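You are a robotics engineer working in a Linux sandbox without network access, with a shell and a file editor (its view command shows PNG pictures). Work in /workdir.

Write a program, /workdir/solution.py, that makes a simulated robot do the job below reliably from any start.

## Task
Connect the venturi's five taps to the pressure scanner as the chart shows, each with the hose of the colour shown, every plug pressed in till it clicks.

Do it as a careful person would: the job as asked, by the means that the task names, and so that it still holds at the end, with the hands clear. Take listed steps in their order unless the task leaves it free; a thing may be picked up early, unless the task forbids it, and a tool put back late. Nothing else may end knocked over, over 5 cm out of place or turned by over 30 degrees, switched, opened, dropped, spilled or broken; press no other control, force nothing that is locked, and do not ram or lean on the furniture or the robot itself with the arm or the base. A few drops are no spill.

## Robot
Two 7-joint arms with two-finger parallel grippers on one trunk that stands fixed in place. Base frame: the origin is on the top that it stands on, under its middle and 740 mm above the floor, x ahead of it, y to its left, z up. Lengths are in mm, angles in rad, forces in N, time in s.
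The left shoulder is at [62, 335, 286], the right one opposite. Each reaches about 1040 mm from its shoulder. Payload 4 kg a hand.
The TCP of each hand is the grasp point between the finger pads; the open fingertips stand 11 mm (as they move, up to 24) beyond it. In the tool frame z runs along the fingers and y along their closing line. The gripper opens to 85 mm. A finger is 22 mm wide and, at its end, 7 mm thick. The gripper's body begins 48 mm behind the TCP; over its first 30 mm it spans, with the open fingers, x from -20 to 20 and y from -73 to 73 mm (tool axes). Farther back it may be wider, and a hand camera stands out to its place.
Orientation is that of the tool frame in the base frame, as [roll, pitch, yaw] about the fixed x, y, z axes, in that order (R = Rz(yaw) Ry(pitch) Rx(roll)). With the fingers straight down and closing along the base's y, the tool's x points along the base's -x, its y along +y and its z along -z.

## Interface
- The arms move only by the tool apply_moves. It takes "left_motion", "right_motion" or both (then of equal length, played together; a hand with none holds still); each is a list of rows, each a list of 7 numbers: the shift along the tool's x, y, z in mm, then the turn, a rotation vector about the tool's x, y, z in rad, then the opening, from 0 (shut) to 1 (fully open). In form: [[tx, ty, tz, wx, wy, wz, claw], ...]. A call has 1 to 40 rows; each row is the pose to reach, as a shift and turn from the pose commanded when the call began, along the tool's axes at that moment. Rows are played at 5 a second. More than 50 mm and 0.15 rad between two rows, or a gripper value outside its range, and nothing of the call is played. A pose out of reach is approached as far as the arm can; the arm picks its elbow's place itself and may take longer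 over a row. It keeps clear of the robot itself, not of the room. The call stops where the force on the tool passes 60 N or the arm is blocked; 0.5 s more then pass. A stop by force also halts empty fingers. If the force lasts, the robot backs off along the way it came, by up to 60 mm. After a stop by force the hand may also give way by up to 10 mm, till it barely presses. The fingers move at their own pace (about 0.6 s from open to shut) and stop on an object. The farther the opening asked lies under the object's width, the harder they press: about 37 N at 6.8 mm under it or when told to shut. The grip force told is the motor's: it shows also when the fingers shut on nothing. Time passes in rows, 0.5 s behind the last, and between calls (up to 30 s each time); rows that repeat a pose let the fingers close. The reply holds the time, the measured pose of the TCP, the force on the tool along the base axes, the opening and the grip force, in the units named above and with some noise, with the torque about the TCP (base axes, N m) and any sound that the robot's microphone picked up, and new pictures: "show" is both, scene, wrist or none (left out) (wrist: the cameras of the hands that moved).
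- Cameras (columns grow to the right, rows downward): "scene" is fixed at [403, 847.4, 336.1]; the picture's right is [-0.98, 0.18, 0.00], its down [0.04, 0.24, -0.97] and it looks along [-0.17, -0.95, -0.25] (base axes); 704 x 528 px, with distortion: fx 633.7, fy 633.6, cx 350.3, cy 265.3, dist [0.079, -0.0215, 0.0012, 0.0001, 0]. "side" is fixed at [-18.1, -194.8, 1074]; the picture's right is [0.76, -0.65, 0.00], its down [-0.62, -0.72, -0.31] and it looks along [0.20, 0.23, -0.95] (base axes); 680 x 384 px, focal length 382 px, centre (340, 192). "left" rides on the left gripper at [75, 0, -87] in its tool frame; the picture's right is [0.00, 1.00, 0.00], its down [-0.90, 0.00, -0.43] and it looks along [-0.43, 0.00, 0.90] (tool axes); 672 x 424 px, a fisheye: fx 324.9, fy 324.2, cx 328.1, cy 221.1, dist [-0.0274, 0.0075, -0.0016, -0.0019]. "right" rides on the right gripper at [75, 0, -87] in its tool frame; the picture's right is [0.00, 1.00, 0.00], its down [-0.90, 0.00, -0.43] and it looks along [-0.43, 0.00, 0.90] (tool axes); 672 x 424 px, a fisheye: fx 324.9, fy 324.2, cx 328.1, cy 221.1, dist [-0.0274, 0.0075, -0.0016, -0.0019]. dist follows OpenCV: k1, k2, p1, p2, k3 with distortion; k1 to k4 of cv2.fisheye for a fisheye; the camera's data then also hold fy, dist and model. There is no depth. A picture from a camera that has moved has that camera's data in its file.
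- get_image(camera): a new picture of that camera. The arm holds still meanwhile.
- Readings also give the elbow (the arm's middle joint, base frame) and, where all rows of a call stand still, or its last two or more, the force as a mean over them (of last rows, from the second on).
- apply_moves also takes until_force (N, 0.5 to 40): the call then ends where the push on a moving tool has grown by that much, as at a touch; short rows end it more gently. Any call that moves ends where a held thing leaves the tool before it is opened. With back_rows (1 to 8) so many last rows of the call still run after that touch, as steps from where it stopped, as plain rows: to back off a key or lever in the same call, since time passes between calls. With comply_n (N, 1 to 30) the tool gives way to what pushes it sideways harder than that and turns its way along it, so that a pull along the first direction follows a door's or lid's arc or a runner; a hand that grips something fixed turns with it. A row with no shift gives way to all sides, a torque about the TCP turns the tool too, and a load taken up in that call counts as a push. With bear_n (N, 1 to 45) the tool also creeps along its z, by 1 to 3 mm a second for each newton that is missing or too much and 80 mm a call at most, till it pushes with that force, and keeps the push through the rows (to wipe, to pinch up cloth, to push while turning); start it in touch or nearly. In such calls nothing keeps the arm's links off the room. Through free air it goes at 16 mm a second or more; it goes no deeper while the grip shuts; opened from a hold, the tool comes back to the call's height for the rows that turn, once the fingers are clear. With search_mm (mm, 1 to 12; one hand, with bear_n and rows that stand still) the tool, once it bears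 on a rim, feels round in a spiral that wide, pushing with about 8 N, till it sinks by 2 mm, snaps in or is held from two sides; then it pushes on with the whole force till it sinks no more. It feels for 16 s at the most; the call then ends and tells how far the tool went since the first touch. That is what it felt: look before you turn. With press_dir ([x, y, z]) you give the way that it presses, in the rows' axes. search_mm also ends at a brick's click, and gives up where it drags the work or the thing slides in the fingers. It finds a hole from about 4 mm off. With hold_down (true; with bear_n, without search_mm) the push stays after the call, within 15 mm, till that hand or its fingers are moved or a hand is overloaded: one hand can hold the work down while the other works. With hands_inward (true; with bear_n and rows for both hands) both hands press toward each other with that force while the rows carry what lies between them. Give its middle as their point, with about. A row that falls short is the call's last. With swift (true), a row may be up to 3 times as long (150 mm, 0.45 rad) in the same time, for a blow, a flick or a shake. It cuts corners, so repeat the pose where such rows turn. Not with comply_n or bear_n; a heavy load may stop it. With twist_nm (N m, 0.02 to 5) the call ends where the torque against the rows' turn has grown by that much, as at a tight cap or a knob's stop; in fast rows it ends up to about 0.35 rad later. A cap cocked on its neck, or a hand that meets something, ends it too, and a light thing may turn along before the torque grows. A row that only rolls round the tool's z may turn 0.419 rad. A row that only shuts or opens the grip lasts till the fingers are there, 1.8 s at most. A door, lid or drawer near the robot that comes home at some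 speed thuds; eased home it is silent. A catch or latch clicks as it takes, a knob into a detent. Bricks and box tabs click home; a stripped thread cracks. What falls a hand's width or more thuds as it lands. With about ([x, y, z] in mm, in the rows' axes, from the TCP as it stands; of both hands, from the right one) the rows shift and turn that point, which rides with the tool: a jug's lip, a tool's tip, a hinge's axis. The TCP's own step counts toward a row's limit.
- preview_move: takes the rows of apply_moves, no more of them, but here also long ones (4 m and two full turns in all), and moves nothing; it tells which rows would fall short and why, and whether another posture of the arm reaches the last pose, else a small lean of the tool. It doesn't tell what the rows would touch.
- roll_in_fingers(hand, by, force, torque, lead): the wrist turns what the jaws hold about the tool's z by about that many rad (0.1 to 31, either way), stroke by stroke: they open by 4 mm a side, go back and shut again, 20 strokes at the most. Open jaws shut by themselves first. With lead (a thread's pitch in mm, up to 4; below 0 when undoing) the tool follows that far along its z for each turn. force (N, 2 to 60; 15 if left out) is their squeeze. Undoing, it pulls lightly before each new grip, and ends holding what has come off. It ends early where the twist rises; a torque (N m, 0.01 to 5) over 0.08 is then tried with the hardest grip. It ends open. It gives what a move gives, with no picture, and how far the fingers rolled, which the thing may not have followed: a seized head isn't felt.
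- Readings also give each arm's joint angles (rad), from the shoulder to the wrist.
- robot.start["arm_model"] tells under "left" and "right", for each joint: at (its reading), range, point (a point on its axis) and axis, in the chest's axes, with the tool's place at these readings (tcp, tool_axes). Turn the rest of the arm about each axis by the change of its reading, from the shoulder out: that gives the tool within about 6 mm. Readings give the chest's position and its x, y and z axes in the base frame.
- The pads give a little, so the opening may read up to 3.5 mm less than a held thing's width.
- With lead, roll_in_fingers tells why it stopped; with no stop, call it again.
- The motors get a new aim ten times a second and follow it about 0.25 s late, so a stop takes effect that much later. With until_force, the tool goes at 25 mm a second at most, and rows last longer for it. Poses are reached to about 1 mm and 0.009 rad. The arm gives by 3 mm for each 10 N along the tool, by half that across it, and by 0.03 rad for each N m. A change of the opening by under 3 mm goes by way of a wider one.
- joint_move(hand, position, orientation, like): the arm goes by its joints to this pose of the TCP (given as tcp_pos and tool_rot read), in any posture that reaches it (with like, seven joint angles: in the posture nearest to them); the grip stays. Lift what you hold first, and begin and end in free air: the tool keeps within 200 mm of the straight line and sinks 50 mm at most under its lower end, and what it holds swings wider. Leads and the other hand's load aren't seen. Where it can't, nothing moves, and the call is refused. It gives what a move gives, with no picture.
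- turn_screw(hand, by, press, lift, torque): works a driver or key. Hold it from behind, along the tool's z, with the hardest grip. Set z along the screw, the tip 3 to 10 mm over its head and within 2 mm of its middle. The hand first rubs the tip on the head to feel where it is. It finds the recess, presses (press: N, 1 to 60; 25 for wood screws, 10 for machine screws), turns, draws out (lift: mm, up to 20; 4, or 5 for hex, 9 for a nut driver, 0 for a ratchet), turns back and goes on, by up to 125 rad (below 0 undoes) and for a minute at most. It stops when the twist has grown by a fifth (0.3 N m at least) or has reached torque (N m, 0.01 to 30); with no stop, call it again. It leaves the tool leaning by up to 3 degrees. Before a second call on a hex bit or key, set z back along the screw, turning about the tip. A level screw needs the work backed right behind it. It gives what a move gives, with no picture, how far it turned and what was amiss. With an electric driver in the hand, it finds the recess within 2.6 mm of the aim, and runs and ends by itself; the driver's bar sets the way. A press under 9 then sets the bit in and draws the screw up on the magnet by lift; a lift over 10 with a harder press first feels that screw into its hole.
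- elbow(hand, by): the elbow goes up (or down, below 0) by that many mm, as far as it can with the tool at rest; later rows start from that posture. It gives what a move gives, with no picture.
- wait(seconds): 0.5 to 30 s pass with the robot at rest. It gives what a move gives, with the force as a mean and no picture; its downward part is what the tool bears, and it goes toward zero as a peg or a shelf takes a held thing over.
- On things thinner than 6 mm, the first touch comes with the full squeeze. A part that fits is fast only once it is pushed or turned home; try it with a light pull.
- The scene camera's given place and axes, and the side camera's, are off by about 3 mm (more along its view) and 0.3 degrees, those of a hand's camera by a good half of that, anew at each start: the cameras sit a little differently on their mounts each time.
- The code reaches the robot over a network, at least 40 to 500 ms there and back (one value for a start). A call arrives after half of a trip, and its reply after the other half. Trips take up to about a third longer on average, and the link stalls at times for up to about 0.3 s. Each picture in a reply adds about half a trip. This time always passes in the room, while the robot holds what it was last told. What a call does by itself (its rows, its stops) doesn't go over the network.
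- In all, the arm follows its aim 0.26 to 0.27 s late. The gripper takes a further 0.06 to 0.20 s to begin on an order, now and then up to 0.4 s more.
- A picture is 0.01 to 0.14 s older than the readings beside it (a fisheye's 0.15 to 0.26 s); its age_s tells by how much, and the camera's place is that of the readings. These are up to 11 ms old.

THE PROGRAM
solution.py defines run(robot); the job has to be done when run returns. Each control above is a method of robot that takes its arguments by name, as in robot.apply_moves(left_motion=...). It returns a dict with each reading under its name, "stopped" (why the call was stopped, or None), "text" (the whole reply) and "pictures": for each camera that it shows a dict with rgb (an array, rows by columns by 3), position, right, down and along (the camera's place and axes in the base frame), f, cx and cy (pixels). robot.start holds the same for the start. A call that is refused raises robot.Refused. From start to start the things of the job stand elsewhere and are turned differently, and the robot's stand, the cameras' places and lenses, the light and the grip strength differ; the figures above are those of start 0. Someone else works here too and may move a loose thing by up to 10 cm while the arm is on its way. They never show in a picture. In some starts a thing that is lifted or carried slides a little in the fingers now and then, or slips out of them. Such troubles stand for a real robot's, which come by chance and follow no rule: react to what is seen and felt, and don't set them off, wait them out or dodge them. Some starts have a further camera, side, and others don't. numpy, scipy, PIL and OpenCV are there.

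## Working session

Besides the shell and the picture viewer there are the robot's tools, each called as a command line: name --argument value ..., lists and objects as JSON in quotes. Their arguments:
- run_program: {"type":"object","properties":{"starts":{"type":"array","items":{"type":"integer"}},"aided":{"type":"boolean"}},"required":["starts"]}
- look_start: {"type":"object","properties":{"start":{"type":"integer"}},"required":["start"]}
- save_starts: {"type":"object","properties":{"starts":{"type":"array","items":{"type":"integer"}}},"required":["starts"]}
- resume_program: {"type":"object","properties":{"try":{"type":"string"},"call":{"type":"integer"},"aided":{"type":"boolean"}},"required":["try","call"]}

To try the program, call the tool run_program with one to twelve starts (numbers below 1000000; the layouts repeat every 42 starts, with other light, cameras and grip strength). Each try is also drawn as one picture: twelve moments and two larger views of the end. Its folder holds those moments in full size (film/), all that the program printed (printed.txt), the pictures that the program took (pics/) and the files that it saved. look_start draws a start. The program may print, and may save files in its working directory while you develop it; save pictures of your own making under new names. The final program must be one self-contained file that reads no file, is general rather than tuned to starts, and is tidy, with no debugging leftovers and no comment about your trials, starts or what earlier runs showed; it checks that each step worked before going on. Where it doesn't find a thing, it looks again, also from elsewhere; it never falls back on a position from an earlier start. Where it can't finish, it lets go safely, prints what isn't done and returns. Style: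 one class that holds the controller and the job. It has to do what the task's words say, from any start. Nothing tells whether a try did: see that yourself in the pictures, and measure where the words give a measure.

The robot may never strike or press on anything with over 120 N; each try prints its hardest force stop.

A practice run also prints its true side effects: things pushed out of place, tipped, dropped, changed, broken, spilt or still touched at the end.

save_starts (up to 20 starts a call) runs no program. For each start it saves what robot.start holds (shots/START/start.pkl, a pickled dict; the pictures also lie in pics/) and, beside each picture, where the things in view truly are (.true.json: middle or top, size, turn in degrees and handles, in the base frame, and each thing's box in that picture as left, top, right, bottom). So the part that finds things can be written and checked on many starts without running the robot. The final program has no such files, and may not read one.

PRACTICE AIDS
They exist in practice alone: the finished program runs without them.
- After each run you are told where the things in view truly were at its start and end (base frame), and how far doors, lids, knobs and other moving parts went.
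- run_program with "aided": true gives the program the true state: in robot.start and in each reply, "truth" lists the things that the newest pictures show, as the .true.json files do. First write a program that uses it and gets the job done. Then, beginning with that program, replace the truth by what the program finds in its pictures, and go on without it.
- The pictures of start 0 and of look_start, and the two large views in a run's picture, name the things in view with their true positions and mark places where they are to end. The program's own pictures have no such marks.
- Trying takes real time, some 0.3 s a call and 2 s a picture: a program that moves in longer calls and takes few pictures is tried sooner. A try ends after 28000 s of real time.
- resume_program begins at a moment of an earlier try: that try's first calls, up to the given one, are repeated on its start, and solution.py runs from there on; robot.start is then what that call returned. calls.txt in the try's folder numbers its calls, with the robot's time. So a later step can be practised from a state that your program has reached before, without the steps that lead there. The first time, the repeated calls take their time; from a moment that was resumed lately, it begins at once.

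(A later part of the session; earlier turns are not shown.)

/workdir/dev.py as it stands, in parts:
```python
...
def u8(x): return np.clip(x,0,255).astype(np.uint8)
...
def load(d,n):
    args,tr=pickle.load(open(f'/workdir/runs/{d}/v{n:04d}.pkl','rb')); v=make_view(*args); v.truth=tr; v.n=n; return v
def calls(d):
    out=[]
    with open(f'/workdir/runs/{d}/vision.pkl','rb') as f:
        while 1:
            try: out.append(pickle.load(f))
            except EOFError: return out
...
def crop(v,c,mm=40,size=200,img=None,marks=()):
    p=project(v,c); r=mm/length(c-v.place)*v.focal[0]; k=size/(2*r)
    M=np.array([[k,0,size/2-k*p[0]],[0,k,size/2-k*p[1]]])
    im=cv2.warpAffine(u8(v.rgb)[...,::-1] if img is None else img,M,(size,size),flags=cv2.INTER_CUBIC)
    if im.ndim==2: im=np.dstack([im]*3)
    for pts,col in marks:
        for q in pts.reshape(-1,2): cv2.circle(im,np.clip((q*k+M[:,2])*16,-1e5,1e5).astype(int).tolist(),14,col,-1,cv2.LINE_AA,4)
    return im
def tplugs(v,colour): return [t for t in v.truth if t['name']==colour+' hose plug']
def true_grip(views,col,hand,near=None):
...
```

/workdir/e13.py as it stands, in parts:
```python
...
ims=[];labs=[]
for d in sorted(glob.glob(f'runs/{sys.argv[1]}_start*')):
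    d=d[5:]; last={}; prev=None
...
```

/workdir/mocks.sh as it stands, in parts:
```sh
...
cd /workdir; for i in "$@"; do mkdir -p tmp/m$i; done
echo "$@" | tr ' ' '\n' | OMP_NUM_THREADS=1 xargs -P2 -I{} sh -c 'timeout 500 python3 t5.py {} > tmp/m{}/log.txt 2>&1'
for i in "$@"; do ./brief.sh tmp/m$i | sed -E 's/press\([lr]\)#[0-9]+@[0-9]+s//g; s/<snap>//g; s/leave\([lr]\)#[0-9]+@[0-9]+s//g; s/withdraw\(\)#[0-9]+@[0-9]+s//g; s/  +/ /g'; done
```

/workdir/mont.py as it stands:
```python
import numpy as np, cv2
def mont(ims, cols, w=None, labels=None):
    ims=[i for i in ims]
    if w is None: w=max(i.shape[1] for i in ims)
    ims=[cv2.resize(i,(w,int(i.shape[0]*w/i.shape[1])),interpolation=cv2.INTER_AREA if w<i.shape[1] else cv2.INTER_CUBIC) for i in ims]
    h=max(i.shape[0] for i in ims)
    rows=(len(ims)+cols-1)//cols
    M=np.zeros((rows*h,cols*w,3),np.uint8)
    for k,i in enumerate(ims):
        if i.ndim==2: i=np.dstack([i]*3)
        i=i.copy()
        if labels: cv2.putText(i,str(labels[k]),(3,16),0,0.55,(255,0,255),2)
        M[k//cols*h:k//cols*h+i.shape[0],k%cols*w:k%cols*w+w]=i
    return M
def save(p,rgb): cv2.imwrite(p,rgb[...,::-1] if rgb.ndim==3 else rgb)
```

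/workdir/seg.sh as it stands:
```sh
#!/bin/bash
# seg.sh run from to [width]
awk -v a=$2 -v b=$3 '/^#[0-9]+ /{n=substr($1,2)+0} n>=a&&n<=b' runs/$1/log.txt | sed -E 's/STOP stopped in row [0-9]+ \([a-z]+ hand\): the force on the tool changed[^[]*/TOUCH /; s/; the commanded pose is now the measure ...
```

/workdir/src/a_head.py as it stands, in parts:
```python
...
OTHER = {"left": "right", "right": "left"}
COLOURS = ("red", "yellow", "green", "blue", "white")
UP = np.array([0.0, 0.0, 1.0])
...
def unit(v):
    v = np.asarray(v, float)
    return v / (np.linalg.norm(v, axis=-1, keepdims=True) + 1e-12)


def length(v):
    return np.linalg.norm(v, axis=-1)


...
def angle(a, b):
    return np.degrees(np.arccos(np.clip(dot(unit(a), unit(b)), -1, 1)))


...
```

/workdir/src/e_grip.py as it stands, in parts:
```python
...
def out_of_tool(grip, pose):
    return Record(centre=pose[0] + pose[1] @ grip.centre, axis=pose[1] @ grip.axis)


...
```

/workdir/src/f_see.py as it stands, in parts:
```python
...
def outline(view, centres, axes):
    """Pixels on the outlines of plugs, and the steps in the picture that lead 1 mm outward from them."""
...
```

```bash
cd /workdir && cat > st5.py <<'EOF'
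from dev import *
rows=[]
for d in sorted(sum((glob.glob(f'runs/{r}_start*') for r in sys.argv[1:]),[])):
    d=d[5:]; C=calls(d); grips={}
    for k,(name,a,r) in enumerate(C):
        if name=='held_plug' and C[k-1][0]=='hanging_plug' and C[k-1][1][3]==15 and C[k-1][2]:
            n=a[0][1]; args=pickle.load(open(f'runs/{d}/v{n:04d}.pkl','rb'))[0]; hand=args[1]; p,R,w=args[4][hand]; hp,hR,hw=args[4][OTHER[hand]]
            if n-C[k-1][1][0][1]>3: continue
            pl=C[k-1][2]; out=unit(R[:,0]*[1,1,0])
            hg=[c[2] for c in C[:k] if c[0]=='held_plug' and c[2]][-1]
            rows.append((abs(np.degrees(np.arcsin(pl.axis@np.cross(UP,out)))),np.degrees(np.arcsin(pl.axis@out)),d,n,a[1],round(w,1),r and r.centre[[0,2]].round(1),r and round(angle(r.axis,UP)),'holder',round(angle(hg.axis,UP)*np.sign(hg.axis[0])) if hw>10 else 'tube',((pl.centre-hp)@hR).round(),(pl.axis@hR).round(2)))
rows.sort(key=lambda r:-r[0])
for i,r in enumerate(rows):
    if i<16 or not 13<r[5]<18: print(round(r[0]),round(r[1]),*r[2:])
print(len(rows),np.percentile([r[0] for r in rows],[25,50,75,90]),np.percentile([r[1] for r in rows],[0,10,50,90,100]))
G=np.array([[*r[6],r[7]] for r in rows if r[7] and 13<r[5]<18]); print(np.percentile(G,[0,5,50,95,100],axis=0))
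EOF
python3 st5.py 011 015; python3 e6.py 2>&1 | tail -n 3; cat e6.py
```

```text
38 -2 015_start0 287 yellow 3.6 None None holder 36 [-66. -65. 152.] [0.55 0.28 0.78]
37 -8 015_start0 338 yellow 16.8 [ 9.  20.8] 26 holder 42 [-78. -48. 150.] [0.58 0.18 0.79]
35 -10 015_start0 404 yellow 16.9 None None holder 32 [-39. -58. 142.] [0.59 0.13 0.8 ]
35 -11 015_start0 383 yellow 16.7 [ 5.6 26.7] 92 holder 32 [-40. -60. 140.] [0.59 0.13 0.8 ]
34 -12 015_start0 362 yellow 16.8 None None holder 31 [-39. -59. 139.] [0.59 0.1  0.8 ]
26 -24 015_start0 495 yellow 16.1 [ 6.6 24.1] 31 holder 29 [-64.  25. 154.] [ 0.58 -0.14  0.8 ]
26 -19 015_start0 466 yellow 15.9 [ 6.8 25.8] 29 holder tube [-28.  44. 150.] [ 0.01 -0.54  0.84]
22 6 015_start2 191 white 16.0 [ 5.6 22.3] 34 holder 45 [-73.  35. 110.] [-0.31  0.24  0.92]
21 -6 015_start12 326 green 16.0 [ 4.5 24.9] 35 holder 42 [-112.  -26.  151.] [-0.12  0.35  0.93]
18 0 015_start12 253 green 0.1 None None holder tube [-11.  21. 188.] [-0.18  0.25  0.95]
16 2 011_start11 306 green 16.1 [ 5.5 22.1] 36 holder 36 [-63.  69. 145.] [0.14 0.25 0.96]
16 4 015_start11 332 green 16.1 [ 4.6 22.6] 35 holder 37 [-68.  65. 140.] [0.1  0.26 0.96]
15 6 011_start10 88 red 16.1 [ 4.6 23.4] 34 holder 44 [-106.   58.  172.] [0.07 0.29 0.96]
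15 5 011_start10 350 blue 16.2 [ 4.8 23.9] 35 holder 44 [-104.   58.  173.] [0.08 0.26 0.96]
15 -3 015_start3 92 red 15.9 [ 8.1 19.7] 36 holder 39 [-71. -18. 184.] [0.26 0.08 0.96]
15 3 011_start0 91 red 15.9 [ 4.9 19.7] 36 holder 35 [-54. -75. 154.] [ 0.2  -0.18  0.96]
4 15 015_start15 73 red 0.0 None None holder 45 [-85. -26. 150.] [-0.25  0.09  0.96]
1 14 015_start15 101 red 0.0 None None holder 47 [-81. -23. 160.] [-0.21  0.13  0.97]
139 [ 3.71  8.89 12.25 15.28] [-24.29 -14.44 -10.58  11.26  16.6 ]
[[ 0.2  16.9  26.  ]
 [ 3.66 18.02 34.  ]
 [ 5.   20.4  36.  ]
 [ 6.84 24.14 38.  ]
 [11.8  26.7  92.  ]]
from dev import *
import dev
D=pickle.load(open('tmp/held.pkl','rb'))
for col in sys.argv[1:]:
  V=[(load(d,n),g,t,d) for d,n,c,g,t in D if c==col]
  for b in ((0.65,0.9,1.2) if col=='white' else (0,)):
    E=[]; dev.WHITE_BLOOM=b
    for v,g,t,d in V:
        p=held_plug(v,col,g)
        if not p: print('none',d,v.n); continue
        e=p.centre+25*p.axis-(t.centre+25*t.axis); a=np.cross([0,1,0],t.axis)
        E.append((e@a,e[1],e@t.axis,np.degrees(np.arctan2(p.axis[0],p.axis[2]))-t.slant,p.score))
        if abs(e@a)>3: print('  ',d,v.n,np.array(E[-1]),t.slant,g.axis)
    E=np.array(E); print(col,b,len(E),E.mean(0),E.std(0),np.abs(E).max(0),E[:,4].min())
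```

```bash
cd /workdir && cat > e14.py <<'EOF'
# e14.py run:from-to ... : hanging/held fits vs truth
from dev import *
ims=[];labs=[]
for spec in sys.argv[1:]:
    d,r=spec.split(':'); lo,hi=map(int,r.split('-'))
    for name,a,r in calls(d):
        if name in('hanging_plug','held_plug') and lo<=a[0][1]<=hi:
            v=load(d,a[0][1]); h=v.tools[OTHER[v.hand]][0]
            ts=sorted([np.array(t['centre'])+6*UP for t in tplugs(v,a[1])],key=lambda c:-length(c-h))
            if r and name=='held_plug': r=Record(**vars(out_of_tool(r,v.tools[v.hand])),score=r.score)
            print(d,v.n,name[:4],r and (r.centre.round(),r.axis,round(float(r.score),2)),'true',ts[:1],'tcp',v.tools[v.hand][0].round())
            im=u8(v.rgb)[...,::-1].copy()
            if r:
                for q in outline(v,r.centre[None],r.axis[None])[0][0]: cv2.circle(im,(q*16).astype(int).tolist(),10,(255,0,255),-1,cv2.LINE_AA,4)
            ims.append(im[104:,130:530]); labs.append(v.n)
cv2.imwrite('tmp/a.png',mont(ims,5,280,labs))
EOF
python3 e14.py 015_start15:55-73 015_start12:240-280 | sed 's/array//g'
```

```text
015_start15 58 hang (([381., -95., 204.]), ([ 0.01, -0.27, -0.96]), 0.91) true [([381., -97., 204.])] tcp [ 436. -201.  232.]
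015_start15 60 hang (([381., -95., 204.]), ([ 0.02, -0.29, -0.96]), 0.9) true [([381., -97., 204.])] tcp [ 437. -201.  232.]
015_start15 62 hang (([399., -92., 180.]), ([ 0.02, -0.32, -0.95]), 0.92) true [([398., -93., 180.])] tcp [ 437. -201.  232.]
015_start15 64 hang (([400., -91., 179.]), ([ 0.04, -0.35, -0.94]), 0.94) true [([400., -93., 180.])] tcp [ 414. -135.  212.]
015_start15 66 hang (([399., -76., 177.]), ([ 0.05, -0.32, -0.95]), 0.93) true [([394., -63., 179.])] tcp [401. -92. 198.]
015_start15 68 hang (([398., -68., 177.]), ([ 0.02, -0.26, -0.96]), 0.93) true [([397., -68., 178.])] tcp [401. -93. 199.]
015_start15 70 hang (([397., -68., 177.]), ([ 0.02, -0.26, -0.97]), 0.93) true [([397., -69., 177.])] tcp [401. -93. 199.]
015_start15 73 held None true [([396., -45., 169.])] tcp [399. -70. 197.]
015_start12 240 hang (([ 414., -108.,  157.]), ([-0.28,  0.27, -0.92]), 0.88) true [([ 411., -105.,  159.])] tcp [388.  27. 232.]
015_start12 242 hang (([ 417., -106.,  157.]), ([-0.27,  0.3 , -0.92]), 0.88) true [([ 411., -105.,  159.])] tcp [388.  27. 232.]
015_start12 244 hang (([397., -91., 181.]), ([-0.28,  0.33, -0.9 ]), 0.85) true [([399., -89., 182.])] tcp [388.  27. 232.]
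015_start12 246 hang (([399., -91., 181.]), ([-0.28,  0.29, -0.92]), 0.91) true [([395., -88., 182.])] tcp [395. -47. 214.]
015_start12 248 hang (([ 416., -142.,  169.]), ([-0.31, -0.03, -0.95]), 0.87) true [([ 412., -142.,  170.])] tcp [398. -90. 201.]
015_start12 250 hang (([ 414., -141.,  169.]), ([-0.31, -0.03, -0.95]), 0.87) true [([ 413., -143.,  170.])] tcp [398. -90. 201.]
015_start12 253 held None true [([ 425., -157.,  169.])] tcp [ 412. -134.  188.]
015_start12 267 hang (([353., -55., 140.]), ([-0.33, -0.01, -0.94]), 0.91) true [([348., -56., 141.])] tcp [186. -64. 232.]
015_start12 269 hang (([352., -55., 141.]), ([-0.35, -0.01, -0.94]), 0.91) true [([348., -56., 141.])] tcp [186. -64. 232.]
015_start12 271 hang (([299., -41., 180.]), ([-0.32, -0.01, -0.95]), 0.91) true [([299., -44., 181.])] tcp [186. -64. 232.]
015_start12 273 hang (([312., -33., 180.]), ([-0.26,  0.03, -0.97]), 0.76) true [([298., -38., 178.])] tcp [255. -50. 215.]
015_start12 275 hang (([304., -36., 178.]), ([-0.33,  0.01, -0.94]), 0.89) true [([307., -38., 180.])] tcp [255. -50. 215.]
015_start12 277 hang (([307., -36., 179.]), ([-0.3 ,  0.01, -0.96]), 0.88) true [([304., -37., 179.])] tcp [255. -50. 215.]
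015_start12 279 hang None true [([377., -21., 194.])] tcp [306. -37. 199.]
```

View /workdir/tmp/a.png

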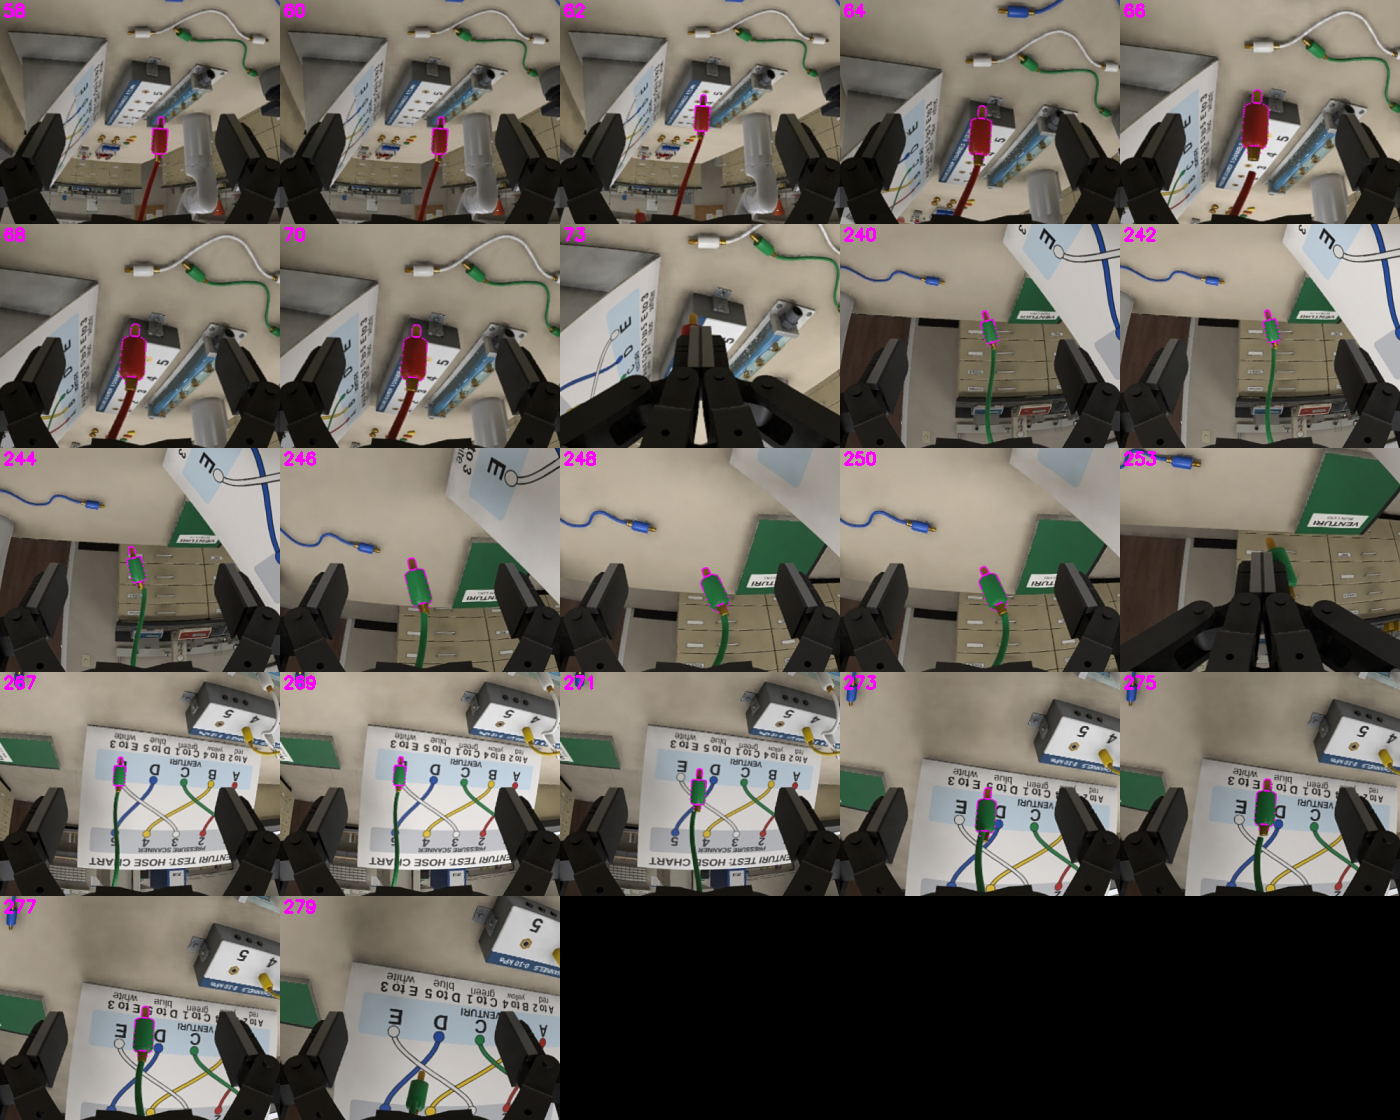

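```bash
cd /workdir && python3 e14.py 015_start2:101-138 015_start0:427-440 015_start0:651-661 | sed 's/array//g'; ./seg.sh 015_start2 94 101 200; ./seg.sh 015_start2 137 138 300;  ./seg.sh 015_start0 439 440 300
```

```text
015_start2 108 hang (([ 358., -154.,  153.]), ([-0.45, -0.02, -0.89]), 0.78) true [([ 353., -152.,  155.])] tcp [235. -71. 232.]
015_start2 110 hang (([ 359., -154.,  152.]), ([-0.47, -0.  , -0.88]), 0.77) true [([ 353., -152.,  155.])] tcp [235. -71. 232.]
015_start2 112 hang (([ 331., -140.,  180.]), ([-0.44, -0.03, -0.9 ]), 0.77) true [([ 322., -138.,  183.])] tcp [235. -71. 232.]
015_start2 114 hang (([ 327., -137.,  181.]), ([-0.43, -0.03, -0.9 ]), 0.66) true [([ 324., -137.,  182.])] tcp [ 295. -115.  214.]
015_start2 116 hang (([ 327., -137.,  181.]), ([-0.43, -0.03, -0.9 ]), 0.65) true [([ 324., -137.,  183.])] tcp [ 295. -114.  214.]
015_start2 118 hang None true [([ 394., -166.,  180.])] tcp [ 326. -138.  202.]
015_start2 127 hang (([453., -35., 138.]), ([-0.09, -0.32, -0.94]), 0.62) true [([452., -41., 141.])] tcp [ 388. -207.  231.]
015_start2 129 hang (([454., -34., 138.]), ([-0.09, -0.33, -0.94]), 0.63) true [([452., -41., 141.])] tcp [ 388. -207.  232.]
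015_start2 131 hang (([402., -91., 182.]), ([-0.05, -0.31, -0.95]), 0.61) true [([399., -97., 183.])] tcp [ 388. -207.  232.]
015_start2 133 hang (([399., -96., 181.]), ([-0.07, -0.36, -0.93]), 0.68) true [([393., -86., 184.])] tcp [ 396. -137.  216.]
015_start2 135 hang (([394., -87., 181.]), ([-0.1 , -0.28, -0.96]), 0.59) true [([390., -90., 182.])] tcp [ 396. -138.  216.]
015_start2 137 hang (([393., -87., 180.]), ([-0.11, -0.31, -0.94]), 0.62) true [([392., -91., 182.])] tcp [ 396. -138.  216.]
015_start0 433 hang (([ 372., -153.,  186.]), ([ 0.04,  0.52, -0.85]), 0.68) true [([ 376., -152.,  186.])] tcp [235. -71. 231.]
015_start0 435 hang (([ 374., -154.,  186.]), ([ 0.03,  0.53, -0.85]), 0.66) true [([ 376., -152.,  186.])] tcp [235. -71. 232.]
015_start0 437 hang (([ 333., -143.,  180.]), ([ 0.02,  0.54, -0.84]), 0.73) true [([ 333., -138.,  181.])] tcp [235. -71. 232.]
015_start0 439 hang (([ 332., -141.,  180.]), ([ 0.05,  0.52, -0.85]), 0.78) true [([ 332., -138.,  181.])] tcp [ 297. -116.  213.]
015_start0 652 held (([ 321., -187.,  290.]), ([0.7 , 0.63, 0.35]), 0.73) true [([ 325., -184.,  298.])] tcp [ 319. -190.  304.]
015_start0 656 hang (([319.,  63., 217.]), ([ 0.05,  0.39, -0.92]), 0.55) true [([ 412., -114.,  232.])] tcp [ 408. -226.  232.]
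015_start0 658 hang (([323.,  56., 218.]), ([ 0.  ,  0.45, -0.89]), 0.56) true [([ 412., -114.,  232.])] tcp [ 408. -227.  232.]
015_start0 660 hang None true [([ 405., -220.,  206.])] tcp [ 408. -227.  232.]
#94 213s joint l [348.7 -19.7 164.3] F[ 1. -0. 1.] w85.1 q[ 0.37 0.63 -0.81 1.68 0.51 1.05 -0.37] 
 = plug_near {centre=[398.81 -58.98 7.31] axis=[ 0.98 -0.21 -0.01] score=0.68} 
#96 216s apply l [346.2 -21.1 83.9] F[1. 0. 1.] w85.1 
 = plug_near {centre=[399.55 -57.16 6.73] axis=[ 0.97 -0.23 0. ] score=0.75} 
#98 218s apply l [346.2 -19.7 48.8] F[-1. 1. -1.] w30.5 
#99 221s apply l [346.2 -19.6 23.5] F[-0. -0. -1.] w30.5 {'until_force': 8} 
#100 222s apply l [346.4 -19.7 24.2] F[ 0. 1. -0.] w4.0 
#101 227s apply l [346.5 -18.8 304.1] F[-0. -0. -1.] w4.0 
>> take_other_end [white left]
 = plan_meeting {cost=0.82 socket={left:[254.93 100.22 49.95] right:[375.17 209.92 48.29]} lean={left:0.00 right:0.00} yaw=144.00 spot=[ 330. -140. 180.]} 
#138 302s apply r [ 397. -108.3 207. ] F[ 0. -12. 3.] w84.8 ['right hand out of reach, approached as far as the arm can: row 3 (row 3: the arm would meet the other arm; short by 6.0 mm and 0.0 rad)']
Setback: the hand did not get to the hanging plug
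>> withdraw []
#440 806s apply r [ 319. -131.6 203.8] F[ 0. 1. -0.] w85.4 ['right hand out of reach, approached as far as the arm can: row 3 (row 3: the arm would meet the other arm; short by 15.0 mm and 0.017 rad)']
Setback: the hand did not get to the hanging plug
>> withdraw []
```

View /workdir/tmp/a.png

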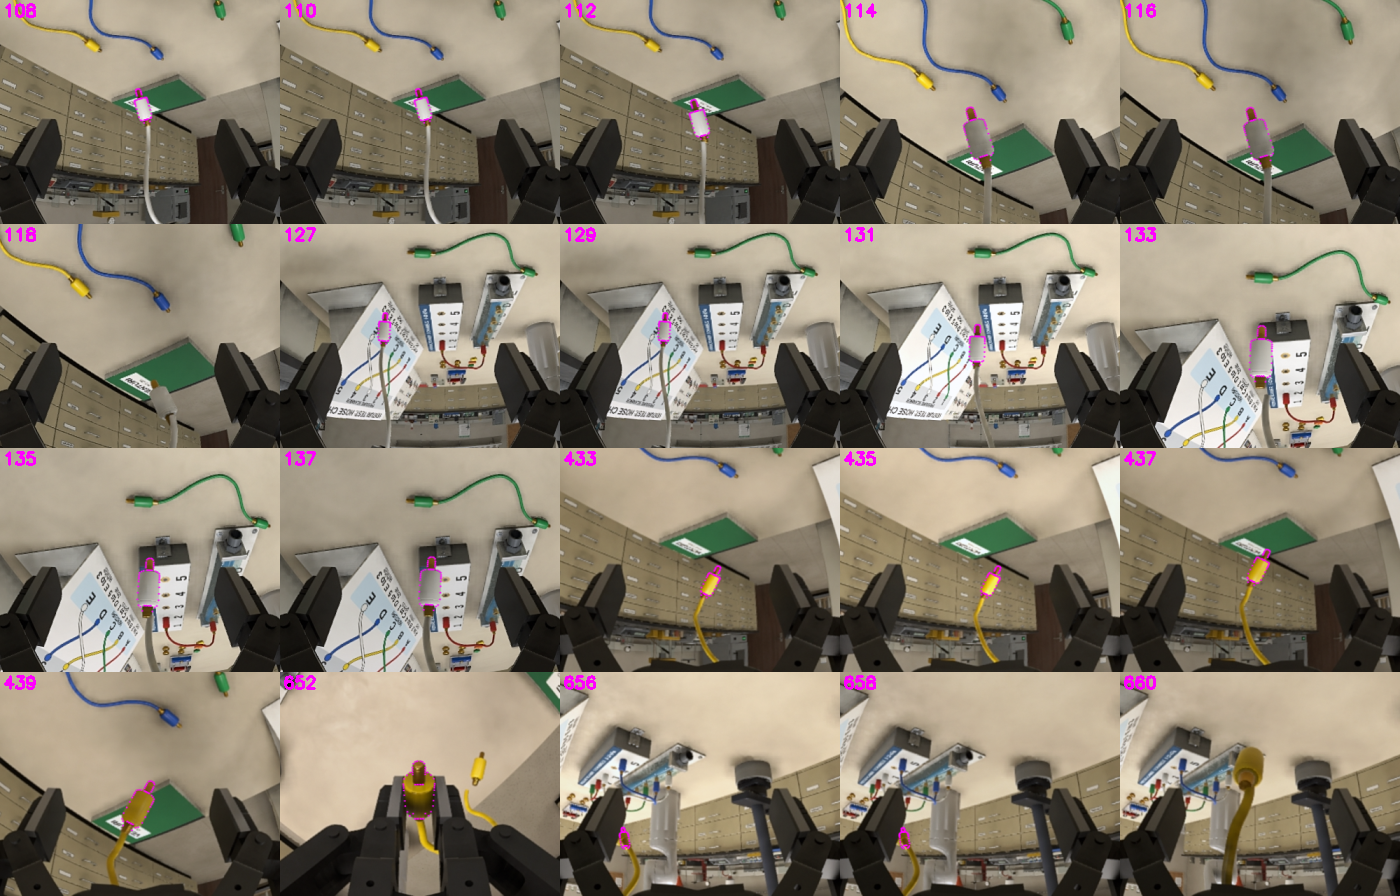

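```bash
cd /workdir && cat > st6.py <<'EOF'
# grip error at press vs truth
from dev import *
import re
E=[];ims=[];labs=[]
for d in sorted(glob.glob(f'runs/{sys.argv[1]}_start*')):
    log=open(d+'/log.txt').read(); d=d[5:]
    firsts={int(n)-2:float(h) if h else 0 for n,h in re.findall(r"#(\d+) [^\n]*until_force': 6[^\n]*\n(?:  = height_of \S+ -> (\S+))?",log)}
    for name,a,r in calls(d):
        if name=='held_plug' and a[0][1] in firsts and r:
            v=load(d,a[0][1]); t=true_grip([v],a[1],v.hand)
            if not t: continue
            e=r.centre+25*r.axis-(t.centre+25*t.axis); n=np.cross([0,1,0],t.axis)
            g=a[2]; e0=g.centre+25*g.axis-(t.centre+25*t.axis)
            E.append((e@n,e[1],e@t.axis,np.degrees(np.arctan2(r.axis[0],r.axis[2]))-t.slant,r.score,firsts[v.n],e0@n,COLOURS.index(a[1])))
            if abs(e@n)>2.2 or firsts[v.n]>8.5:
                print(d,v.n,a[1],np.array(E[-1][:7]).round(1))
                if abs(e@n)>2.2:
                    p=out_of_tool(r,v.tools[v.hand]); ims.append(crop(v,p.centre,30,280,marks=[(outline(v,p.centre[None],p.axis[None])[0],(255,0,255))])); labs.append(f'{d[4:]} {v.n}')
E=np.array(E)
for i,c in enumerate(COLOURS): print(c,E[E[:,-1]==i,:7].mean(0),E[E[:,-1]==i,:7].std(0))
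if ims: cv2.imwrite('tmp/a.png',mont(ims[:15],5,280,labs))
EOF
python3 st6.py 015; grep -B3 -h "no clear" runs/015_start{5,13,15,6}/log.txt | grep -v "^  =" | cut -c1-160
```

```text
015_start0 96 red [-0.4 -0.5  0.5  1.   0.9 10.8 -1.2]
015_start0 251 yellow [-1.9  0.3  1.4  2.   0.8 10.7 -0.8]
015_start11 137 blue [ 0.4  0.5  0.1  1.9  0.8 10.4  1. ]
015_start11 251 red [ 0.3 -0.4  0.3  1.   0.8  9.7 -0. ]
015_start12 78 red [ 1.3  0.3 -0.7  1.5  0.9 10.8  0.7]
015_start12 388 blue [ 2.3  1.1 -0.8  1.2  0.9  5.2  1.6]
015_start2 69 red [ 0.5  0.4  0.   1.1  0.9 10.4 -0.7]
015_start3 99 red [-0.9 -0.3  0.3  0.1  0.9 10.7 -0.8]
015_start4 320 blue [ 2.3  0.2 -0.6  0.9  0.9 11.  -0.4]
015_start5 137 red [ 0.7 -0.1 -0.1  1.3  0.9 10.1  0.1]
red [ 0.24 -0.08 -0.07  0.97  0.88  6.6   0.05] [0.8  0.48 0.45 0.78 0.04 2.08 0.89]
yellow [ 0.31  0.02 -0.08  1.07  0.81  5.94  0.03] [0.87 0.57 0.71 1.14 0.02 1.15 1.59]
green [-0.11  0.04  0.04  1.45  0.75  5.44 -0.33] [0.79 0.6  0.5  0.86 0.09 0.55 0.87]
blue [ 0.49 -0.03 -0.19  1.04  0.8   6.02  0.07] [0.82 0.47 0.65 0.7  0.04 1.47 0.79]
white [ 0.48  0.09 -0.21 -0.24  0.62  5.62 -0.81] [0.72 0.63 0.43 0.78 0.06 0.46 1.28]
#231 456s joint l [374.1 -40.1 295.3] F[ 0. -0. -0.] w16.4 q[ 0.54  0.58 -1.01  1.49  0.93  1.52 -1.85]   
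#232 458s joint l [327.2 -71.6 349.7] F[ 1.  0. -1.] w16.4 q[ 0.53  0.53 -0.84  1.17  0.39  1.59 -1.7 ]   
Setback: no clear way for the right arm
--
#234 478s joint l [326.8 -71.2 349.3] F[ 0. -1. -0.] w16.2 q[ 0.47  0.56 -0.97  1.18  0.46  1.6  -1.76]   
Setback: no clear way for the right arm
--
#237 486s joint l [ 334.5 -110.7  351.9] F[-0.  0. -1.] w16.2 q[ 0.6   0.65 -0.91  1.02  0.5   1.68 -1.34]   
Setback: no clear way for the right arm
--
>> withdraw []
#333 695s apply l [338.3  98.5 249.7] F[0. 0. 0.] w29.8 r [177.6 218.5 250.2] F[-0. -0.  0.] w30.1   
#334 696s apply l [338.4  98.5 249.3] F[-0. -0.  1.] w84.7 r [177.5 218.5 250. ] F[ 0. -1. -0.] w85.1   
Setback: no clear way for the right arm
--
#368 690s apply l [355.8  46.8 250.9] F[0. 0. 1.] w85.2 r [148.8 155.1 249.9] F[ 1. -0. -0.] w85.2   
>> check_plugs []
>> plugged_sockets []
Setback: no clear way for the right arm
```

View /workdir/tmp/a.png

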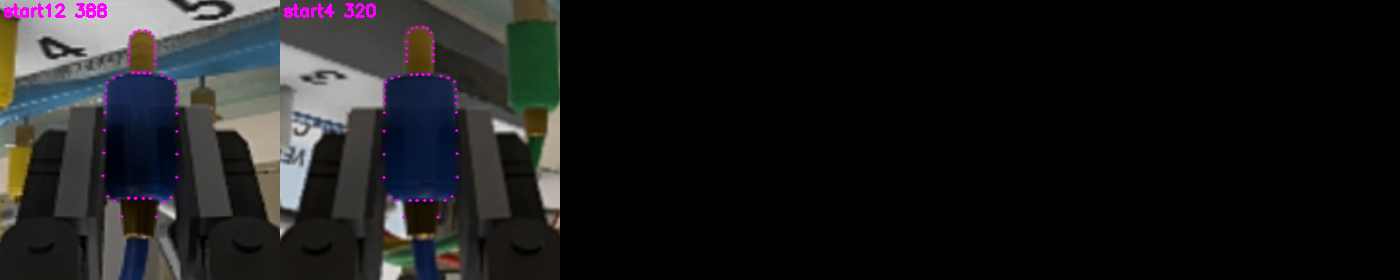

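```bash
cd /workdir && ls && wc -l src/*.py && cat build.sh && cat src/a_head.py src/b_kin.py
```

```text
__pycache__
base.py
br.sh
brief.sh
build.sh
dev.py
devtail.py
e1.py
e10.py
e11.py
e12.py
e13.py
e14.py
e2.py
e3.py
e4.py
e5.py
e6.py
e7.py
e8.py
e9.py
ed.py
mock.py
mocks.sh
mont.py
old
pics
res.py
runs
seg.sh
shots
show.py
solution.py
src
st1.py
st2.py
st3.py
st4.py
st5.py
st6.py
start0
t1.py
t2.py
t3.py
t4.py
t5.py
t6.py
t7.py
t8.py
tmp
  108 src/a_head.py
  113 src/b_kin.py
   72 src/c_cam.py
  140 src/d_rig.py
   90 src/e_grip.py
  240 src/f_see.py
  213 src/m_ctl.py
  173 src/n_plan.py
  380 src/o_job.py
 1529 total
#!/bin/bash
# build.sh [truth|dev|final]
cd /workdir
cat src/*.py > solution.py
case "$1" in
 truth) echo "USE_TRUTH=True" >> solution.py; cat devtail.py >> solution.py;;
 dev) echo "USE_TRUTH=False" >> solution.py; cat devtail.py >> solution.py;;
esac
python3 -c "import solution" && wc -l solution.py
"""Connects the venturi's five taps to the pressure scanner as the hose chart shows."""
import itertools
from types import SimpleNamespace as Record

import cv2
import numpy as np
from scipy import ndimage
from scipy.optimize import least_squares, linear_sum_assignment
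from scipy.sparse.csgraph import dijkstra
from scipy.spatial.transform import Rotation

HANDS = ("left", "right")
OTHER = {"left": "right", "right": "left"}
COLOURS = ("red", "yellow", "green", "blue", "white")
UP = np.array([0.0, 0.0, 1.0])


# ---------------------------------------------------------------- geometry

def unit(v):
    v = np.asarray(v, float)
    return v / (np.linalg.norm(v, axis=-1, keepdims=True) + 1e-12)


def length(v):
    return np.linalg.norm(v, axis=-1)


def dot(a, b):
    return np.sum(a * b, axis=-1)


def across(v, axis):
    """The part of v that is square to a unit axis."""
    return v - axis * dot(v, axis)[..., None]


def angle(a, b):
    return np.degrees(np.arccos(np.clip(dot(unit(a), unit(b)), -1, 1)))


def heading(degrees):
    a = np.radians(degrees)
    return np.stack([np.cos(a), np.sin(a), np.zeros_like(a)], -1)


def frame(z, x):
    """Axes (as columns) with this z and an x as near as can be to the given one."""
    z = unit(z)
    x = unit(across(np.asarray(x, float), z))
    z = np.broadcast_to(z, x.shape)
    return np.stack([x, np.cross(z, x), z], -1)


def turn(vector):
    vector = np.asarray(vector, float)
    return Rotation.from_rotvec(vector.reshape(-1, 3)).as_matrix().reshape(vector.shape + (3,))


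def turn_vector(axes):
    return Rotation.from_matrix(axes).as_rotvec()


def apply(axes, v):
    return (axes @ np.asarray(v, float)[..., None])[..., 0]


def inverse(axes):
    return np.swapaxes(axes, -1, -2)


def beads(a, b, radius, count):
    """Spheres (x, y, z, r) in a line."""
    return np.c_[np.linspace(a, b, count), np.full(count, radius)]


def box_distance(points, box):
    centre, axes, half = box
    d = np.abs((points - centre) @ axes) - half
    return length(np.maximum(d, 0)) + np.minimum(d.max(-1), 0)


def sphere_gaps(a, b):
    """For each sphere of a (..., 4), the gap to the nearest of the spheres b (n, 4)."""
    p, q = a[..., :3], b[:, :3]
    square = dot(p, p)[..., None] + dot(q, q) - 2 * p @ q.T
    return (np.sqrt(np.maximum(square, 0)) - b[:, 3]).min(-1) - a[..., 3]


def shortfall(value, wanted):
    """0 where the value is as large as wanted, 1 where it is nil."""
    return np.maximum(1 - np.asarray(value) / wanted, 0) ** 2


def between(a, b, share):
    """The pose part of the way from pose a to pose b."""
    return a[0] + share * (b[0] - a[0]), a[1] @ turn(share * turn_vector(inverse(a[1]) @ b[1]))


def bearing(v):
    return np.degrees(np.arctan2(v[..., 1], v[..., 0]))


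def cheapest_of_each(kinds, costs):
    """The index of the cheapest entry of each kind, the cheapest first."""
    order = np.argsort(costs)
    return order[np.sort(np.unique(kinds[order], return_index=True)[1])]


# ---------------------------------------------------------------- the robot's body

MAST = np.vstack([beads([0, 0, 10], [0, 0, 40], 57, 2), beads([60, 0, 102], [-80, 0, 108], 34, 6),
                  beads([5, 0, 130], [-160, 0, 740], 26, 22), beads([-155, 0, 780], [-120, 0, 900], 35, 3),
                  [[-90, 0, 1020, 120]]])


def arm_from_model(model, chest, chest_axes):
    """The arm's joint axes and tool with all joints at zero, in the base frame."""
    point = np.array(model["point"]) @ chest_axes + chest
    axis = unit(np.array(model["axis"]) @ chest_axes)
    tcp = np.array(model["tcp"]) @ chest_axes + chest
    tool = (np.array(model["tool_axes"]) @ chest_axes).T
    for j, reading in enumerate(model["at"]):
        back = turn(-axis[j] * reading)
        point[j + 1:] = (point[j + 1:] - point[j]) @ back.T + point[j]
        axis[j + 1:] = axis[j + 1:] @ back.T
        tcp, tool = back @ (tcp - point[j]) + point[j], back @ tool
    limits = np.array(model["range"])
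    shoulder = np.r_[point[0, :2], point[1, 2]]
    return Record(point=point, axis=axis, tcp=tcp, tool=frame(tool[:, 2], tool[:, 0]),
                  low=limits[:, 0], high=limits[:, 1], sign=np.sign(axis[:, 1] + axis[:, 2]), shoulder=shoulder,
                  cross=np.cross(np.eye(3), axis[:, None]), links=np.diff([*point[1::2, 2], tcp[2]]),
                  column=np.vstack([beads(shoulder * [1, 1, 0], shoulder, 50, 9), [*shoulder, 62]]))


def forward(arm, q):
    """Tool place, tool axes, joint points and joint axes for postures q (n, 7)."""
    axes = np.broadcast_to(np.eye(3), (len(q), 3, 3))
    place = np.broadcast_to(arm.point[0], (len(q), 3))
    ahead = np.diff(np.vstack([arm.point, arm.tcp]), axis=0)
    points, directions = [], []
    for j, k in enumerate(arm.cross):
        points.append(place)
        directions.append(axes @ arm.axis[j])
        a = q[:, j, None, None]
        axes = axes @ (np.eye(3) + np.sin(a) * k + (1 - np.cos(a)) * (k @ k))
        place = place + axes @ ahead[j]
    return place, axes @ arm.tool, np.stack(points, 1), np.stack(directions, 1)


def follow(arm, q, place, axes, rounds=2):
    """The postures next to q that bring the tool to nearby poses, and by how much (mm) they miss."""
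    for k in range(rounds + 1):
        p, r, points, directions = forward(arm, q)
        twist = np.cross(inverse(r), inverse(np.broadcast_to(axes, r.shape))).sum(1) / 2
        error = np.concatenate([(place - p) / 300, twist], 1)
        if k == rounds:
            return q, 300 * length(error)
        jacobian = np.concatenate([np.cross(directions, p[:, None] - points) / 300, directions], 2)
        step = jacobian @ np.linalg.solve(inverse(jacobian) @ jacobian + 1e-4 * np.eye(6), error[..., None])
        q = q + np.clip(step[..., 0], -0.5, 0.5)


def postures(arm, place, axes, swivels=(-50, -25, 0, 25, 50)):
    """Elbow-up postures for tool poses (n, 3), (n, 3, 3): the postures and the pose that each belongs to."""
    def zyz(r, side):
        return np.stack([np.arctan2(side * r[:, 1, 2], side * r[:, 0, 2]), side * np.arccos(np.clip(r[:, 2, 2], -1, 1)),
                         np.arctan2(side * r[:, 2, 1], -side * r[:, 2, 0])], 1)

    upper, lower, hand = arm.links
    reach = place - hand * axes[:, :, 2] - arm.shoulder
    bend = np.arccos(np.clip((dot(reach, reach) - upper ** 2 - lower ** 2) / (2 * upper * lower), -1, 1))
    owner = np.repeat(np.flatnonzero((bend > 0.3) & (bend < arm.high[3])), len(swivels))
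    if not len(owner):
        return np.zeros((0, 7)), owner
    line, bend = unit(reach[owner]), bend[owner, None]
    elbow = apply(turn(line * np.radians(np.resize(swivels, len(owner)))[:, None]), UP)
    y = np.array([0.0, 1.0, 0.0])
    shoulder = frame(line, -elbow) @ turn(-y * np.arctan2(lower * np.sin(bend), upper + lower * np.cos(bend)))
    wrist = inverse(shoulder @ turn(y * bend)) @ axes[owner] @ arm.tool.T
    q = np.vstack([np.c_[zyz(shoulder, a), bend, zyz(wrist, b)] for a in (1, -1) for b in (1, -1)]) * arm.sign
    owner = np.tile(owner, 4)
    q, miss = follow(arm, q, place[owner], axes[owner])
    good = (miss < 2) & (joint_room(arm, q) > 0.03) & (np.abs(q[:, 2]) < 1.8)
    return q[good], owner[good]


def joint_room(arm, q):
    return np.minimum(q - arm.low, arm.high - q).min(-1)


def finger_reach(width):
    """How far the fingertips stand beyond the TCP at this opening."""
    return 24 - 13 * ((width - 10) / 75) ** 2


def hand_spheres(place, axes, width):
    """Spheres round the gripper, its camera and the wrist; the first twelve are the finger pads."""
    h, tip = width / 2, finger_reach(width)
    fourfold = [(7.5, h + 3.5, tip - 3.5, 4), (7, h + 4, tip - 14, 5), (7, h + 4, tip - 26, 5.5),
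                (11, h + 8, tip - 46, 9), (5, h + 26, tip - 43, 10), (10, h / 2 + 12, -42, 11)]
    twofold = [(0, h / 2 + 44, -38, 14), (0, 57, -62, 15), (0, 46, -80, 15), (0, 18, -68, 21),
               (-50, 10, -85, 14), (-50, 10, -115, 14), (62, 28, -140, 22)]
    single = [(80, 0, -97, 22), (52, 0, -115, 16), (62, 0, -145, 25), (0, 0, -112, 40), (0, 0, -150, 41),
              (0, 0, -190, 42), (0, 0, -230, 43), (0, 0, -270, 47), (0, 0, -310, 56)]
    local = np.array([(x * i, y * j, z, r) for x, y, z, r in fourfold for i in (1, -1) for j in (1, -1)]
                     + [(x, y * j, z, r) for x, y, z, r in twofold for j in (1, -1)] + single, float)
    centres = local[:, :3] @ inverse(axes) + place[..., None, :]
    return np.concatenate([centres, np.broadcast_to(local[:, 3:], centres.shape[:-1] + (1,))], -1)


def arm_spheres(arm, q, width):
    """Spheres round the hand, then eight round the forearm and nine round the upper arm, for postures q."""
    place, axes, points, _ = forward(arm, q)
    shoulder, elbow, wrist = points[:, 1], points[:, 3], points[:, 5]
    centres = np.concatenate([np.linspace(wrist, elbow, 9, axis=1)[:, 1:],
                              np.linspace(elbow, shoulder, 11, axis=1)[:, 1:-1]], 1)
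    radii = np.array([50, 44, 42, 42, 44, 46, 54, 62, 56, 48, 46, 46, 46, 46, 48, 50, 56.0])
    links = np.concatenate([centres, np.broadcast_to(radii[:, None], centres.shape[:-1] + (1,))], -1)
    return np.concatenate([hand_spheres(place, axes, width), links], 1)
```

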